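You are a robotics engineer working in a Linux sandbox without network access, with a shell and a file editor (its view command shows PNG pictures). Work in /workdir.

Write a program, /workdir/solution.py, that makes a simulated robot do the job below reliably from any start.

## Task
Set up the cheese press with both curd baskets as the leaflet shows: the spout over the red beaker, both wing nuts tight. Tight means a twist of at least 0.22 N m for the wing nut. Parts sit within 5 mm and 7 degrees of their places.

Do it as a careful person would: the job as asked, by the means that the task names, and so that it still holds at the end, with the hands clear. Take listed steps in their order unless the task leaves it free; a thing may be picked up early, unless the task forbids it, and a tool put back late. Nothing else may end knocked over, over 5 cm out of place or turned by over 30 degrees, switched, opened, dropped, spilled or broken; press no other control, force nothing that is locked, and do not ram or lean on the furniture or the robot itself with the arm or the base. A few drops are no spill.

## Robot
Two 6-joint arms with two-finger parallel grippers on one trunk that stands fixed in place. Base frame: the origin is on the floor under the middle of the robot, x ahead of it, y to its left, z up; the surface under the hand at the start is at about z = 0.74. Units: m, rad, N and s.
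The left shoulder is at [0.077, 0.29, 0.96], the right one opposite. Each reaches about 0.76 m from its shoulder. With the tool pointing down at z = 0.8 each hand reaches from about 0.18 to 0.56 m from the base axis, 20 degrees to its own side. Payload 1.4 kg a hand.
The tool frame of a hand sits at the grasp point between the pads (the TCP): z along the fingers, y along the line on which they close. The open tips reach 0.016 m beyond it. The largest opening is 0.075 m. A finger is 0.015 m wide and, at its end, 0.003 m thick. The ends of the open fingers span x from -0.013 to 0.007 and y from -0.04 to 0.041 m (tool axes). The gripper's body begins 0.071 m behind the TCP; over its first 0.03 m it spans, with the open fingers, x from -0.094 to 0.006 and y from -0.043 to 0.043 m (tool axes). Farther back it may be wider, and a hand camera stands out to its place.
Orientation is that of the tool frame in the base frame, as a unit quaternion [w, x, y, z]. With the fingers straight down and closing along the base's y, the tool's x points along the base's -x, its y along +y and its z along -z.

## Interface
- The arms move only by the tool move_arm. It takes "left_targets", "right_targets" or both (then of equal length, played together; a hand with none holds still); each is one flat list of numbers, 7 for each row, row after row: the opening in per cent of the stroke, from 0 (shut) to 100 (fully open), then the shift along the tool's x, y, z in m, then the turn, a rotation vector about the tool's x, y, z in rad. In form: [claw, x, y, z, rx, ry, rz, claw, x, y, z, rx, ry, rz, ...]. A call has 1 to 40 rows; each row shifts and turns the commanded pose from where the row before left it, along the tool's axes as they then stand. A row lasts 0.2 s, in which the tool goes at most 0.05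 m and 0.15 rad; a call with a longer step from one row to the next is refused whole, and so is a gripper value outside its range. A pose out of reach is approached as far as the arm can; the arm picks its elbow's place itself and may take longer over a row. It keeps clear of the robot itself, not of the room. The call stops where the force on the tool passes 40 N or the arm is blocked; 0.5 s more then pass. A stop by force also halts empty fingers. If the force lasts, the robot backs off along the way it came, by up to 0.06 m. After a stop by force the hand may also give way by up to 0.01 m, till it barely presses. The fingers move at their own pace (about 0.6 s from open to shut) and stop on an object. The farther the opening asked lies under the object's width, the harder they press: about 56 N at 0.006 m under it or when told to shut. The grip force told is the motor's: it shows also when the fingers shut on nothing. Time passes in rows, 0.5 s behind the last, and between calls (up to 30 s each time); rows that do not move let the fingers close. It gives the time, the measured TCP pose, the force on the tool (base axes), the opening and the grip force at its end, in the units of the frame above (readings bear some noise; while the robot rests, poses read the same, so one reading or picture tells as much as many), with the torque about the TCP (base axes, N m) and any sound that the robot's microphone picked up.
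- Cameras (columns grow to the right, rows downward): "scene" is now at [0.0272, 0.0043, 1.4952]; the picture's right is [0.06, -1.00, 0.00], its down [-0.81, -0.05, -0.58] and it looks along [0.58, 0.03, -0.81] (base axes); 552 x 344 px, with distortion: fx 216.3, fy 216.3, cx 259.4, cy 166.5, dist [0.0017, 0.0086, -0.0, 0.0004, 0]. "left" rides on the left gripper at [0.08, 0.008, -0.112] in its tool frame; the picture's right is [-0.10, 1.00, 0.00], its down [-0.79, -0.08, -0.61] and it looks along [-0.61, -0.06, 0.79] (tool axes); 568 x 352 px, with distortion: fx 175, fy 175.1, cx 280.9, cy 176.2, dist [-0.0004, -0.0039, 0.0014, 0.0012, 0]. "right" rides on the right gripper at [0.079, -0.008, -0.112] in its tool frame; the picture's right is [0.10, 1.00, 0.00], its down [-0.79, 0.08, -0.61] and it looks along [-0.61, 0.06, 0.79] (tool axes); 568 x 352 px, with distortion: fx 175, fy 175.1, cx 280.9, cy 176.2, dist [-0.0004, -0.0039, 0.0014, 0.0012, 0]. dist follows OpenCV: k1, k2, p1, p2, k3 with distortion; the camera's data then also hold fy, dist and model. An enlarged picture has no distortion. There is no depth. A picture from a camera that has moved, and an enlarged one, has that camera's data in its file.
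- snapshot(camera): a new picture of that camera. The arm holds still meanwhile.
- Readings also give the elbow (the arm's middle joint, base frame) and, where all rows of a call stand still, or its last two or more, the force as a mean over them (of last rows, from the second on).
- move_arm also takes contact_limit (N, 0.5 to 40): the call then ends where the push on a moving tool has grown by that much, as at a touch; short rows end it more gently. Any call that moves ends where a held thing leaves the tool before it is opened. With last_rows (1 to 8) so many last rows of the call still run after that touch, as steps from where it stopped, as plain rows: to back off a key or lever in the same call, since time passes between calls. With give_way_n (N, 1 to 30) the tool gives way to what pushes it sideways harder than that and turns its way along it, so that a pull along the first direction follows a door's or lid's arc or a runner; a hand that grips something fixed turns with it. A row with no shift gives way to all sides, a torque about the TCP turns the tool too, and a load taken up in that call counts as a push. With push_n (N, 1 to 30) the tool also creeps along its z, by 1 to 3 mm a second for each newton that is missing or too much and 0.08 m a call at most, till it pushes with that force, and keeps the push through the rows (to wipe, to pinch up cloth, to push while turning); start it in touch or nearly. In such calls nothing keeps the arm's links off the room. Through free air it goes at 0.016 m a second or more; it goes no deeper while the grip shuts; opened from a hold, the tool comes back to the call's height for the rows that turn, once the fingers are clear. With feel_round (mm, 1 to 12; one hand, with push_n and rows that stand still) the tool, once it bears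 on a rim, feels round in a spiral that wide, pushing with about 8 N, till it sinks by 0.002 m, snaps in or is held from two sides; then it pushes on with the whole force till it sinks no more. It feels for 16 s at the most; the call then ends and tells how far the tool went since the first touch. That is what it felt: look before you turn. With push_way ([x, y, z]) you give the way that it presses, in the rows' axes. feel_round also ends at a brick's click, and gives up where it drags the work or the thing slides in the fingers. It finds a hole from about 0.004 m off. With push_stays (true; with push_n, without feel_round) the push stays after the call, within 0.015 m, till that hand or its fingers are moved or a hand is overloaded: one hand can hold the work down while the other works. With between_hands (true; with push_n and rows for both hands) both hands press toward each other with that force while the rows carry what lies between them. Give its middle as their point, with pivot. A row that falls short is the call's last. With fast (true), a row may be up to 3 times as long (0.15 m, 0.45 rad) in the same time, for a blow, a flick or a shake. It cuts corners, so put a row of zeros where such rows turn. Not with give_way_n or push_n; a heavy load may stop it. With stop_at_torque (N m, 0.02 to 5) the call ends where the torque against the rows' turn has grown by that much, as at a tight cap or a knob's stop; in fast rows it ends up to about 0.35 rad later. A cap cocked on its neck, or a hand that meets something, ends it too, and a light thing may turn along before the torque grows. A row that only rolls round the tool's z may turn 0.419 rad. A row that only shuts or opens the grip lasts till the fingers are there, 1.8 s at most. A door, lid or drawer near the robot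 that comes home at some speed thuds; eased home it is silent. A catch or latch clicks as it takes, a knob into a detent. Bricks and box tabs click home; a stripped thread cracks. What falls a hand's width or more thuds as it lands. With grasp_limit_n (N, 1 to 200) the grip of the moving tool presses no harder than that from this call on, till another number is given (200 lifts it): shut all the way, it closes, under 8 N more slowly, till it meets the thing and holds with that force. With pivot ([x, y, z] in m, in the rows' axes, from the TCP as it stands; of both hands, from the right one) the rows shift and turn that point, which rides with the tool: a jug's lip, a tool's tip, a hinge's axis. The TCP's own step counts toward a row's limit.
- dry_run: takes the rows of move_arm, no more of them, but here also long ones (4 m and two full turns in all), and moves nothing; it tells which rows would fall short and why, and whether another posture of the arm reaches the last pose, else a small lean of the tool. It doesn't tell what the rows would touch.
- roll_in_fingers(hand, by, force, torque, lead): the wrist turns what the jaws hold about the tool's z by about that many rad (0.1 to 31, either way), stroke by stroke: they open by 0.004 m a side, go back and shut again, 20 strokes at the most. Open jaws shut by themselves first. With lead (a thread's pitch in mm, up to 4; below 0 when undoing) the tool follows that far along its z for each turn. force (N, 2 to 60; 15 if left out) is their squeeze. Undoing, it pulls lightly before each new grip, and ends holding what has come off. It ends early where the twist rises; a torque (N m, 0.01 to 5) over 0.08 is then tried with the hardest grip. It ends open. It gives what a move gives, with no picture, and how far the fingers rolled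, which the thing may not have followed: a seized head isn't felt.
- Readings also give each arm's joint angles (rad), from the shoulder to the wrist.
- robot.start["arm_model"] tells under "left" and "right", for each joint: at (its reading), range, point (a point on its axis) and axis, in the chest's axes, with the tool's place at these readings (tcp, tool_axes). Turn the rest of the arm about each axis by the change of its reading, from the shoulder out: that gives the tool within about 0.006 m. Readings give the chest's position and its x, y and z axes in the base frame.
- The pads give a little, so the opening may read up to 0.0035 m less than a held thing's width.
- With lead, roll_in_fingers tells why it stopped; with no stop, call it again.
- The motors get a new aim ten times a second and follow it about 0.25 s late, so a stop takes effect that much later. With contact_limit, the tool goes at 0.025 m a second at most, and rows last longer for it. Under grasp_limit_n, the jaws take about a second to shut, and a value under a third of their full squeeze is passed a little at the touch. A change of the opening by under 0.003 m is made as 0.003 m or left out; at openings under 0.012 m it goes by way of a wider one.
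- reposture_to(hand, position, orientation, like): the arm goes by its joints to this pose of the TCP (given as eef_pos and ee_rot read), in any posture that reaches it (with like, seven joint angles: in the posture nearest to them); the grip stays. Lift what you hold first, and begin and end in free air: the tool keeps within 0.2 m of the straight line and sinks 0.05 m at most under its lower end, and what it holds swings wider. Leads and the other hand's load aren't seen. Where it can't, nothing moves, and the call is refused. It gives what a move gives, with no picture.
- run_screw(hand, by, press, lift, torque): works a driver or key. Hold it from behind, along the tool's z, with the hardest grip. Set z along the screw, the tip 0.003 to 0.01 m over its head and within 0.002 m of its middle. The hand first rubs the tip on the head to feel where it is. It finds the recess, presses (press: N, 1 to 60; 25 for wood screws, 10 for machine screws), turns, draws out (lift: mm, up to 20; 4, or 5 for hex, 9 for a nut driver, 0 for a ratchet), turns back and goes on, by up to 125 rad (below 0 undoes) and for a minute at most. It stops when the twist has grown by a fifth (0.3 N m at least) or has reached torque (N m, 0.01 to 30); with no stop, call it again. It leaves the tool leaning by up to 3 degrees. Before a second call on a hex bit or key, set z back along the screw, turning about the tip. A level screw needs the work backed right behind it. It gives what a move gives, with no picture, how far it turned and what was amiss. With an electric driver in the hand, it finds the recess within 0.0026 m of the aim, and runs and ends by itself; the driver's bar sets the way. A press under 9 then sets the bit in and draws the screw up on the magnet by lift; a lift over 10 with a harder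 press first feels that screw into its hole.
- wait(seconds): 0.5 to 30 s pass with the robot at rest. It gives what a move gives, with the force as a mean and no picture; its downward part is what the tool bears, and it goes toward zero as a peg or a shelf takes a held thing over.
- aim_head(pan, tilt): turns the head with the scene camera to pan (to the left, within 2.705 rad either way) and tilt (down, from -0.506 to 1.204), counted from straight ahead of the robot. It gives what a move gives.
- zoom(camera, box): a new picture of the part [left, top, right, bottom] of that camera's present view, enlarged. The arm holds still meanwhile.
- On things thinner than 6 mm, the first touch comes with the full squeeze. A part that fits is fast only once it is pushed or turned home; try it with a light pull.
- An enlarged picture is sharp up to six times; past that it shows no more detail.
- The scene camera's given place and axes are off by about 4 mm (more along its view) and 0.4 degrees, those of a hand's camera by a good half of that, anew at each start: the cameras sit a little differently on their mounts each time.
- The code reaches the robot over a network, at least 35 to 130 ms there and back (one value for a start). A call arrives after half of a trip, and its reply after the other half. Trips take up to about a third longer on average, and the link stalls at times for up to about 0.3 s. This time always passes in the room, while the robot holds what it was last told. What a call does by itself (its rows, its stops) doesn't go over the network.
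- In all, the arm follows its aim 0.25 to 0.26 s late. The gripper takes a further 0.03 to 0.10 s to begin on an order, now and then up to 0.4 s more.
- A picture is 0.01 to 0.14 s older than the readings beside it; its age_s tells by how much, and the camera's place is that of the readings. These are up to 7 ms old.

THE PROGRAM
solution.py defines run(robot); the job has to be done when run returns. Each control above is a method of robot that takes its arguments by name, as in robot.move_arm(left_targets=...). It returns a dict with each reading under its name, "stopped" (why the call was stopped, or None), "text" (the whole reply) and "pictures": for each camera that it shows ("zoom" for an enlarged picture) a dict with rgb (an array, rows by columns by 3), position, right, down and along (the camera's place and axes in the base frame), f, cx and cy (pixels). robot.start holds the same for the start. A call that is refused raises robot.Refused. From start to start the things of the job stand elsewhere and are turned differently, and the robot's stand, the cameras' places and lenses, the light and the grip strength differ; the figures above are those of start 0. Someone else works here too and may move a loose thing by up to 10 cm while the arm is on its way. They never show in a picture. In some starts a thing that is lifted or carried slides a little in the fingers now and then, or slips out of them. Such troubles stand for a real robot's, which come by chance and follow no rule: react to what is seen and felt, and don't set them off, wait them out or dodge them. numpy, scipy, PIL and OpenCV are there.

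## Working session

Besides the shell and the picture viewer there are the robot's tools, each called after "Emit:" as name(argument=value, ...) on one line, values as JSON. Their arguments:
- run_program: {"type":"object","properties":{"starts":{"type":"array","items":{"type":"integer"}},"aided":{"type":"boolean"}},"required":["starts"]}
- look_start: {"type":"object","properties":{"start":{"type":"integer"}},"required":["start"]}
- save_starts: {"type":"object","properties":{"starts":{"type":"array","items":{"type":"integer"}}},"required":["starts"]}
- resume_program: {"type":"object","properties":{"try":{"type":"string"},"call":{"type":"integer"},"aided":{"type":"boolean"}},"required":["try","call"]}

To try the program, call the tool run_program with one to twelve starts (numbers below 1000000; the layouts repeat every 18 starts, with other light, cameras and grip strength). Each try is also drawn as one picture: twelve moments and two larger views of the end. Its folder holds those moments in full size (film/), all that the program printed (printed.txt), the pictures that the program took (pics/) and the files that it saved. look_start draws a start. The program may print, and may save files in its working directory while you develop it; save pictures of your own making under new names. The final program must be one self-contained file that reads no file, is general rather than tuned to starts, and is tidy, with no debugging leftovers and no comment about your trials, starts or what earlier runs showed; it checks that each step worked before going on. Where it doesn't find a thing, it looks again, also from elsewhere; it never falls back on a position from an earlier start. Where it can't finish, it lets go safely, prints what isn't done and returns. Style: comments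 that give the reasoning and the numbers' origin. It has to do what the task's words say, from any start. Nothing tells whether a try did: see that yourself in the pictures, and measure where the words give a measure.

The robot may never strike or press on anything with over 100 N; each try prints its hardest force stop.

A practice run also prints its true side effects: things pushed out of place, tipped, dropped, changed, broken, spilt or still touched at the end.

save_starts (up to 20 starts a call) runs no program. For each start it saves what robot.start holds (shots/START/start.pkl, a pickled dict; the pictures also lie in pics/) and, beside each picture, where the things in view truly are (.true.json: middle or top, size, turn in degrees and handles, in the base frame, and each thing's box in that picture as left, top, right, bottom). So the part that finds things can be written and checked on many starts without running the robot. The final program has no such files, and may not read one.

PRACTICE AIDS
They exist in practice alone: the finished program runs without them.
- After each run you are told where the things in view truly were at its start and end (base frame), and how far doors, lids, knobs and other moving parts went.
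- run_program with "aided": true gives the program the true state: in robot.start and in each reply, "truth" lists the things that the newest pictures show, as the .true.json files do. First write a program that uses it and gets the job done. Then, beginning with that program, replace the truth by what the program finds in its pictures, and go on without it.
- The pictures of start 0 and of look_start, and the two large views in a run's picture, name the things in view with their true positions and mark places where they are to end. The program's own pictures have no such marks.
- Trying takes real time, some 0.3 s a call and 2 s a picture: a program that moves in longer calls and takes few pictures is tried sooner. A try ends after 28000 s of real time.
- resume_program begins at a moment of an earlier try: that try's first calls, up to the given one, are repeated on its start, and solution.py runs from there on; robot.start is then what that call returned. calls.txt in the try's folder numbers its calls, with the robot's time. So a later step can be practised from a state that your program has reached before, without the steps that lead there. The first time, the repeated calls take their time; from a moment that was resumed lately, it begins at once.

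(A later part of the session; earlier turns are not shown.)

```bash
cd /workdir; ls; ls src dev tools keep; wc -l src/*
```

```text
dev
keep
pics
runs
shots
solution.py
src
start0
tools
view
dev:
__pycache__
core0.py
data.py
geo2.py
geo_parts.py
geo_press.py
hooks.py
kin0.py
lib.py
p48.py
plan_test.py
press_fit.pkl
t.py
t10.py
t11.py
t12.py
t13.py
t14.py
t15.py
t16.py
t17.py
t18.py
t19.py
t2.py
t20.py
t21.py
t22.py
t23.py
t24.py
t25.py
t26.py
t27.py
t28.py
t29.py
t3.py
t30.py
t31.py
t32.py
t33.py
t4.py
t40.py
t41.py
t42.py
t43.py
t44.py
t45.py
t46.py
t47.py
t48.py
t49.py
t5.py
t50.py
t6.py
t7.py
t8.py
t9.py
truth.py
vis0.py
x_drop.py
x_roll.py

keep:
sol_045.py

src:
s0_head.py
s1_geometry.py
s2_shapes.py
s3_belief.py
s4_arm.py
s5_vision.py
s6_world.py
s6x_search.py
s7_grasps.py
s8_swing.py
s9_job.py

tools:
both.sh
build.sh
drops.py
innov.py
ins.py
lg.sh
mont.py
pics.py
rolled.py
slides.py
stat_place.py
stub_fast.py
stub_full.py
sub.py
xd.py
    36 src/s0_head.py
    88 src/s1_geometry.py
   194 src/s2_shapes.py
   126 src/s3_belief.py
   332 src/s4_arm.py
   217 src/s5_vision.py
   260 src/s6_world.py
   205 src/s6x_search.py
   182 src/s7_grasps.py
   117 src/s8_swing.py
   746 src/s9_job.py
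  2503 total
```

```bash
cd /workdir; cat src/s0_head.py src/s1_geometry.py src/s2_shapes.py src/s3_belief.py
```

```text
"""Sets up the cheese press in the leaflet's order.

The arms' readings are degrees off, while the parts fit within a millimetre.  So the program
keeps one Kalman filter over the arms' errors, the cameras' mounts and every part's pose, and
feeds it with edge-model fits from enlarged pictures.  Contact is sensed as lag: the soft arm
falls behind its command when something bears it.

Poses are 4x4 matrices, in metres and radians.  The parts' sizes are written in millimetres;
they were measured in enlarged pictures of the parts.
"""
from contextlib import contextmanager, suppress
from functools import cached_property
from itertools import product

import cv2
import numpy as np
from scipy.linalg import block_diag
from scipy.sparse.csgraph import dijkstra
from scipy.spatial import ConvexHull
from scipy.spatial.transform import Rotation

MM = 1e-3
DEG = np.pi / 180
X, Y, Z = range(3)
TABLE = 0.74    # height of the table top, from the task
RANDOM = np.random.default_rng(0)   # all searches draw from this, so a run can be repeated


class Trouble(Exception):
    """A step did not work out."""


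class Slip(Trouble):
    """What the fingers held has left them."""


# ---------------------------------------------------------------------------- poses

def shift(offset):
    """The pose (or poses) that only shifts."""
    offset = np.asarray(offset, float)
    pose = np.zeros(offset.shape[:-1] + (4, 4)) + np.eye(4)
    pose[..., :3, 3] = offset
    return pose


def rise(height):
    """The pose (or poses) that only shifts along z."""
    return shift(np.multiply.outer(height, [0, 0, 1]))


def spin(axis, angle):
    """The pose (or poses) that only turns about X, Y or Z."""
    angle = np.asarray(angle, float)
    i, j = (axis + 1) % 3, (axis + 2) % 3
    pose = np.zeros(angle.shape + (4, 4)) + np.eye(4)
    pose[..., i, i] = pose[..., j, j] = np.cos(angle)
    pose[..., j, i] = np.sin(angle)
    pose[..., i, j] = -np.sin(angle)
    return pose


def nudge(step):
    """The pose (or poses) of a step: three numbers of shift, then a rotation vector."""
    step = np.asarray(step, float)
    pose = shift(step[..., :3])
    turns = Rotation.from_rotvec(step[..., 3:].reshape(-1, 3))
    pose[..., :3, :3] = turns.as_matrix().reshape(step.shape[:-1] + (3, 3))
    return pose


def inverse(pose):
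    back = np.zeros_like(pose) + np.eye(4)
    back[..., :3, :3] = np.swapaxes(pose[..., :3, :3], -1, -2)
    back[..., :3, 3:] = -back[..., :3, :3] @ pose[..., :3, 3:]
    return back


def gap(start, end):
    """The step that leads from start to end, in start's axes."""
    between = inverse(start) @ end
    turn = Rotation.from_matrix(between[..., :3, :3]).as_rotvec()
    return np.concatenate([between[..., :3, 3], turn], -1)


def carry(pose, points):
    """Points given in the pose's axes, in the axes that the pose is given in."""
    points = np.asarray(points, float)
    if points.ndim == 1:
        return pose[..., :3, :3] @ points + pose[..., :3, 3]
    return points @ np.swapaxes(pose[..., :3, :3], -1, -2) + pose[..., None, :3, 3]


def adjoint(pose):
    """Takes a small step in the pose's axes to the same step in the outer axes."""
    turn = pose[:3, :3]
    matrix = block_diag(turn, turn)
    matrix[:3, 3:] = np.cross(pose[:3, 3], turn.T).T
    return matrix


def length(vector):
    return np.sqrt(np.einsum('...i,...i->...', vector, vector))


def heading(pose):
    """Angle of the pose's x axis, seen from above."""
    return np.arctan2(pose[..., 1, 0], pose[..., 0, 0])


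def tilt(pose):
    """Angle between the pose's z axis and the vertical."""
    return np.arccos(np.clip(pose[..., 2, 2], -1, 1))


def upright(pose, height):
    """The pose with its tilt taken out, set at the given height."""
    return shift([pose[0, 3], pose[1, 3], height]) @ spin(Z, heading(pose))


def wrapped(angle, period=2 * np.pi):
    return (angle + period / 2) % period - period / 2


# ---------------------------------------------------------------------------- shapes
# A part is a list of tubes and prisms.  Each gives the edges that a camera would see, tells
# which points it hides from an eye, and how far points are from it.

SKIN = 0.3 * MM     # a shape is shrunk by this much when hiding, so that its own edges show


def shares(span, spacing, least):
    """Evenly spread shares of a span, about the spacing apart."""
    count = max(least, int(span / spacing))
    return (np.arange(count) + 0.5) / count


class Tube:
    """An upright tube, or a cylinder if inner is 0.  Sizes are given in mm."""

    def __init__(self, outer, inner, low, high, at=(0, 0), shows='top mouth foot sides'):
        self.outer, self.inner, self.low, self.high = np.multiply([outer, inner, low, high], MM)
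        self.at = np.array([*at, 0]) * MM
        self.shows = shows

    def edges(self, eye, spacing):
        angle = 2 * np.pi * shares(2 * np.pi * self.outer, spacing, 16)
        out = np.stack([np.cos(angle), np.sin(angle), 0 * angle], 1)
        circles = (('top', self.outer, self.high), ('mouth', self.inner, self.high),
                   ('foot', self.outer, self.low), ('throat', self.inner, self.low))
        edges = [(self.at + radius * out + [0, 0, z], out[:, [1, 0, 2]] * [-1, 1, 0])
                 for name, radius, z in circles if radius and name in self.shows]
        if 'sides' in self.shows:
            x, y, _ = eye - self.at
            z = self.low + (self.high - self.low) * shares(self.high - self.low, spacing, 2)
            for side in (-1, 1):
                graze = np.arctan2(y, x) + side * np.arccos(min(1, self.outer / np.hypot(x, y)))
                foot = self.at + self.outer * np.array([np.cos(graze), np.sin(graze), 0])
                edges.append((foot + np.outer(z, [0, 0, 1]), np.tile([0, 0, 1.], (len(z), 1))))
        return edges

    def hides(self, points, eye):
        start, ray = points - self.at, eye - points
        climb = np.where(np.abs(ray[:, 2]) < 1e-9, 1e-9, ray[:, 2])
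        ends = (np.array([[self.low + SKIN], [self.high - SKIN]]) - start[:, 2]) / climb
        run = (ray[:, :2] ** 2).sum(1) + 1e-12
        nearest = -(start[:, :2] * ray[:, :2]).sum(1) / run
        miss = (start[:, :2] ** 2).sum(1) - nearest ** 2 * run

        def half_chord(radius):
            return np.sqrt(np.maximum(radius ** 2 - miss, 0) / run)

        wall = half_chord(self.outer - SKIN)
        enter = np.maximum(np.maximum(ends.min(0), nearest - wall), 0)
        leave = np.minimum(np.minimum(ends.max(0), nearest + wall), 1)
        bore = half_chord(self.inner + SKIN) if self.inner else 0
        return (leave > enter) & ((enter < nearest - bore) | (leave > nearest + bore))

    def distance(self, points):
        radius = length(points[:, :2] - self.at[:2])
        across = np.maximum(radius - self.outer, self.inner - radius if self.inner else -1)
        along = np.maximum(points[:, 2] - self.high, self.low - points[:, 2])
        return (np.hypot(np.maximum(across, 0), np.maximum(along, 0))
                + np.minimum(np.maximum(across, along), 0))


class Thread(Tube):
    """A threaded rod.  Seen level, its outline is a saw blade, of the given radius on average.

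    Seen from 17 degrees higher or more, the crests close up, and they stand out by 0.34 mm.
    """

    def edges(self, eye, spacing):
        edges = []
        for points, tangents in super().edges(eye, spacing):
            steep = ((eye - points)[:, 2:] / length((eye - points)[:, None, :2]) / 0.31) ** 4
            outward = (points - self.at) * [1, 1, 0] / self.outer
            edges.append((points + 0.34 * MM * steep / (1 + steep) * outward, tangents))
        return edges


class Prism:
    """A convex outline swept along an axis from low to high.  Sizes are given in mm."""

    def __init__(self, outline, low, high, axis=Z, shows=True):
        outline, n = np.array(outline, float), len(outline)
        corners = np.concatenate([np.insert(outline, axis, end, 1) for end in (low, high)]) * MM
        self.faces = np.unique(ConvexHull(corners).equations.round(9), axis=0)
        self.lines = [(corners[a], corners[b] - corners[a]) for i in range(n * shows)
                      for a, b in ((i, (i + 1) % n), (n + i, n + (i + 1) % n), (i, n + i))]
        self.corners = corners

    def edges(self, eye, spacing):
        edges = []
        for start, run in self.lines:
            points = start + np.outer(shares(length(run), spacing, 1), run)
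            edges.append((points, np.tile(run / length(run), (len(points), 1))))
        return edges

    def hides(self, points, eye):
        height = points @ self.faces[:, :3].T + self.faces[:, 3] + SKIN
        climb = (eye - points) @ self.faces[:, :3].T
        crossing = -height / np.where(np.abs(climb) < 1e-12, 1e-12, climb)
        enter = np.where(climb < 0, crossing, 0).max(1).clip(0)
        return enter < np.where(climb >= 0, crossing, 1).min(1).clip(None, 1)

    def distance(self, points):
        return (points @ self.faces[:, :3].T + self.faces[:, 3]).max(1)


def box(x0, x1, y0, y1, z0, z1, **options):
    return Prism([(x0, y0), (x1, y0), (x1, y1), (x0, y1)], z0, z1, **options)


class Model:
    """The shapes of one kind of part, with a ball round them all for quick tests.

    rough (mm) is how far its edges may lie off the true ones.
    """

    def __init__(self, name, shapes, mass=0.0, rough=0.15):
        self.name, self.shapes, self.mass, self.rough = name, shapes, mass, rough * MM
        hull = np.concatenate([shape.corners if isinstance(shape, Prism) else shape.at + [
            (shape.outer * np.cos(angle), shape.outer * np.sin(angle), z)
            for angle in np.arange(16) * np.pi / 8 for z in (shape.low, shape.high)]
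            for shape in shapes])
        self.hull = hull
        self.round = all(isinstance(shape, Tube) for shape in shapes)
        self.middle = (hull.min(0) + hull.max(0)) / 2
        self.radius = length(hull - self.middle).max()
        self.height = hull[:, 2].max()
        points = RANDOM.uniform(hull.min(0), hull.max(0), (5000, 3))
        self.solid = points[self.distance(points) < 0][:400]
        self.inside, self.core = self.solid[:80], self.solid.mean(0)

    def outline(self, eye, f):
        """Points on the edges that the part itself leaves in view, their tangents and edges.

        They lie about 6 pixels apart in a picture of focal length f.
        """
        spacing = max(6 * self.distance(eye[None])[0] / f, 0.7 * MM)
        edges = [edge for shape in self.shapes for edge in shape.edges(eye, spacing)]
        points, tangents = (np.concatenate(column) for column in zip(*edges))
        number = np.repeat(np.arange(len(edges)), [len(edge[0]) for edge in edges])
        seen = ~self.hides(points, eye)
        return points[seen], tangents[seen], number[seen]

    def hides(self, points, eye):
        return np.any([shape.hides(points, eye) for shape in self.shapes], 0)

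    def distance(self, points):
        return np.min([shape.distance(points) for shape in self.shapes], 0)


# Each part's origin lies under its middle.  The press has its rods along x and the beaker's
# ring toward -y; the tray has its spout toward -y; the nut has its wings along x.
ROD_X, ROD_TOP, RING_Y, PLINTH, PEDESTAL = 88, 223, -82.7, 22, 58
WING = [(8.2, 1.4), (12, 2.1), (21.9, 11.1), (21.9, 19.9), (18.1, 23), (12.9, 21), (6.9, 11.4)]
PRESS = Model('press', [
    box(-112, 112, -118, 70, 4, PLINTH),
    Tube(56, 0, PLINTH, PEDESTAL),
    Tube(27, 23, PLINTH, 24.2, at=(0, RING_Y), shows='top mouth'),
    *[Tube(3.8, 0, PLINTH, 63, at=(x, y), shows='sides') for x in (-42.7, 42.7)
      for y in (-42.7, 42.7)],
    *[Thread(3.66, 0, 30, ROD_TOP - 1.5, at=(x, 0), shows='sides') for x in (-ROD_X, ROD_X)],
    *[Tube(3, 0, ROD_TOP - 1.5, ROD_TOP, at=(x, 0), shows='top')
      for x in (-ROD_X, ROD_X)]])
BEAKER = Model('beaker', [Tube(22, 18.9, 1, 32), Tube(21, 0, 0, 3, shows='')], 0.03)
TRAY = Model('tray', [Tube(55, 52.4, 1.6, 18, shows='top mouth foot'),
                      Tube(53, 0, 0, 4, shows=''), box(-9, 9, -76, -54, 3, 11.6)], 0.1)
PLATE = Model('drip plate', [Tube(55, 52.4, 8.5, 25, shows='top mouth foot'),
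                             Tube(53, 0, 7, 11, shows=''), Tube(26, 23, 0, 7, shows='')], 0.12)
BASKET = Model('basket', [Tube(48, 45.4, 50.4, 52, shows='top'),
                          Tube(48, 43.9, 1.4, 50.4, shows='mouth foot sides'),
                          Tube(44, 0, 0, 28, shows='top')], 0.25)
FOLLOWER = Model('follower', [Tube(42.5, 0, 2, 11, shows='top foot'),
                              Tube(22, 0, 0, 30.5, shows=''), Tube(22, 0, 11, 12, shows='foot'),
                              Tube(20.4, 0, 30.5, 32, shows='top')], 0.06)
BAR = Model('bar', [box(-108, 108, -17, 17, 0, 18),
                    *[Tube(4.7, 0, 17, 18, at=(x, 0), shows='top')
                      for x in (-ROD_X, ROD_X)]], 0.08)
WASHER = Model('washer', [Tube(12, 4.5, 0, 2, shows='top mouth')])
NUT = Model('wing nut', [Tube(8.35, 4.2, 0, 11.1),
                         *[Prism(np.multiply(WING, [side, 1]), -1.85, 1.85, axis=Y)
                           for side in (-1, 1)]])
# All that will stand on the pedestal in the end.
STACK = Model('stack', [Tube(55, 0, PEDESTAL, 186), box(-108, 108, -17, 17, 186, 204)])
RAILS = (25, 72)
BOARD = Model('parts board', [box(-22, 22, -95, 95, 0, 8),
                              *[box(-20, 20, y - 4.2, y + 4.2, 8, 16) for y in RAILS]], rough=0.5)
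LEAFLET = Model('leaflet', [Prism([(-140, 0), (53, 0), (0, 265)], -210, 210, axis=X)], rough=3)
# The grey plate with the shoulders' two posts, in the base frame above the table's height.
# The middle of its front edge serves as a landmark.
CHASSIS = Model('chassis', [box(-400, 162.5, -432, 432, 56, 120, shows=False),
                            *[Tube(45, 0, 120, 220, at=(60, y), shows='') for y in (-300, 300)],
                            box(162.3, 162.5, -200, 200, 119.8, 120)], rough=1)


# ---------------------------------------------------------------------------- belief

class Belief:
    """One Kalman filter over everything that is known only roughly.

    Its members hold their own estimates; each gives pose(), jacobian() (the small step of that
    pose, in the base frame, for each of the filter's numbers) and correct(step).
    """

    def __init__(self):
        self.cov = np.zeros((0, 0))
        self.members = []

    def enrol(self, member, sigma):
        first = len(self.cov)
        self.cov = block_diag(self.cov, np.diag(np.square(sigma)))
        self.members.append(member)
        return slice(first, len(self.cov))

    def fade(self, slots, keep, doubt):
        """Keeps a share of what is known of these numbers and adds fresh doubt (a covariance)."""
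        self.cov[slots, :] *= keep
        self.cov[:, slots] *= keep
        self.cov[slots, slots] += doubt

    def relative(self, observer, thing):
        """The thing's pose in the observer's axes, and its jacobian in the thing's axes."""
        pose = thing.pose()
        jacobian = adjoint(inverse(pose)) @ (thing.jacobian() - observer.jacobian())
        return inverse(observer.pose()) @ pose, jacobian

    def doubt(self, observer, thing):
        jacobian = self.relative(observer, thing)[1]
        return jacobian @ self.cov @ jacobian.T

    def fuse(self, observer, thing, seen, information, pull):
        """Takes in a fit: the relative pose seen, its information, and the edges' pull there."""
        taken = np.zeros(len(self.cov))
        for _ in range(3):      # repeated, since the first corrections are some degrees large
            expected, jacobian = self.relative(observer, thing)
            spread = self.cov @ jacobian.T
            gain = spread @ np.linalg.inv(np.eye(6) + information @ jacobian @ spread)
            step = gain @ (information @ (gap(expected, seen) + jacobian @ taken) + pull) - taken
            for member in self.members:
                member.correct(step[member.slots])
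            taken += step
        self.cov -= gain @ information @ spread.T
        self.cov = (self.cov + self.cov.T) / 2


def sigmas(across, height, tipping, turning):
    """Six standard deviations of a pose from four, given in mm and degrees."""
    return np.array([across * MM] * 2 + [height * MM] + [tipping * DEG] * 2 + [turning * DEG])


class Frame:
    """A pose relative to a parent (None: the base frame), as a member of the belief."""

    def __init__(self, belief, parent, local, sigma):
        self.belief, self.parent, self.local = belief, parent, local
        self.slots = belief.enrol(self, sigma)

    def pose(self):
        return self.parent.pose() @ self.local if self.parent else self.local

    def jacobian(self):
        jacobian = self.parent.jacobian() if self.parent else np.zeros((6, len(self.belief.cov)))
        jacobian[:, self.slots] += adjoint(self.pose())
        return jacobian

    def correct(self, step):
        self.local = self.local @ nudge(step)

    def put(self, parent, pose, doubt):
        """Starts afresh from this pose in the base frame, from now on riding on the parent."""
        self.parent = parent
        self.local = inverse(parent.pose()) @ pose if parent else pose
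        self.belief.fade(self.slots, 0, doubt)

    def loosen(self, doubt):
        self.belief.fade(self.slots, 1, doubt)


class Thing(Frame):
    def __init__(self, belief, model, pose):
        super().__init__(belief, None, pose, np.zeros(6))
        self.model = model
        self.last = None    # where it was when it was last lost
        self.vague = False  # only its place is known, not how it lies

    def lies(self):
        return tilt(self.pose()) > 60 * DEG

    def roll(self):
        """How far a nut that lies has rolled toward one wing; it comes to rest at 16 degrees.

        One that has rolled much farther leans on something, and is taken as it is.
        """
        pose = self.pose()
        roll = np.arctan(pose[2, 0] / pose[2, 1]) if self.lies() else 0
        return roll if abs(roll) < 28 * DEG else 0

    def level(self, rough=False):
        """Its pose for grasping: a nut on its side rocks, but the fingers have to stay level.

        For a rough grasp only its place counts, and it is taken as if it stood upright there.
        """
        if rough:
            return shift(carry(self.pose(), self.model.core) - self.model.core)
        return self.pose() @ spin(Z, -self.roll())

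    def doubts(self, across, height, tipping, turning):
        """The covariance, in its own axes, for sigmas() about its middle in the base's axes."""
        pose = self.pose()
        spread = adjoint(inverse(pose) @ shift(carry(pose, self.model.middle))) * sigmas(
            across, height, tipping, turning)
        if self.model.round:    # its turn cannot be seen, so it is left as it is
            spread[5] = 0
        return spread @ spread.T

    def rests(self, across, turning):
        """The doubts of a part that rests on a level surface."""
        rocking = np.diag([0, 0, 0, 0, 0, 10 * DEG * (self.lies() and not self.model.round)]) ** 2
        return self.doubts(across, 0.3, 2 if self.lies() else 0.3, turning) + rocking
```

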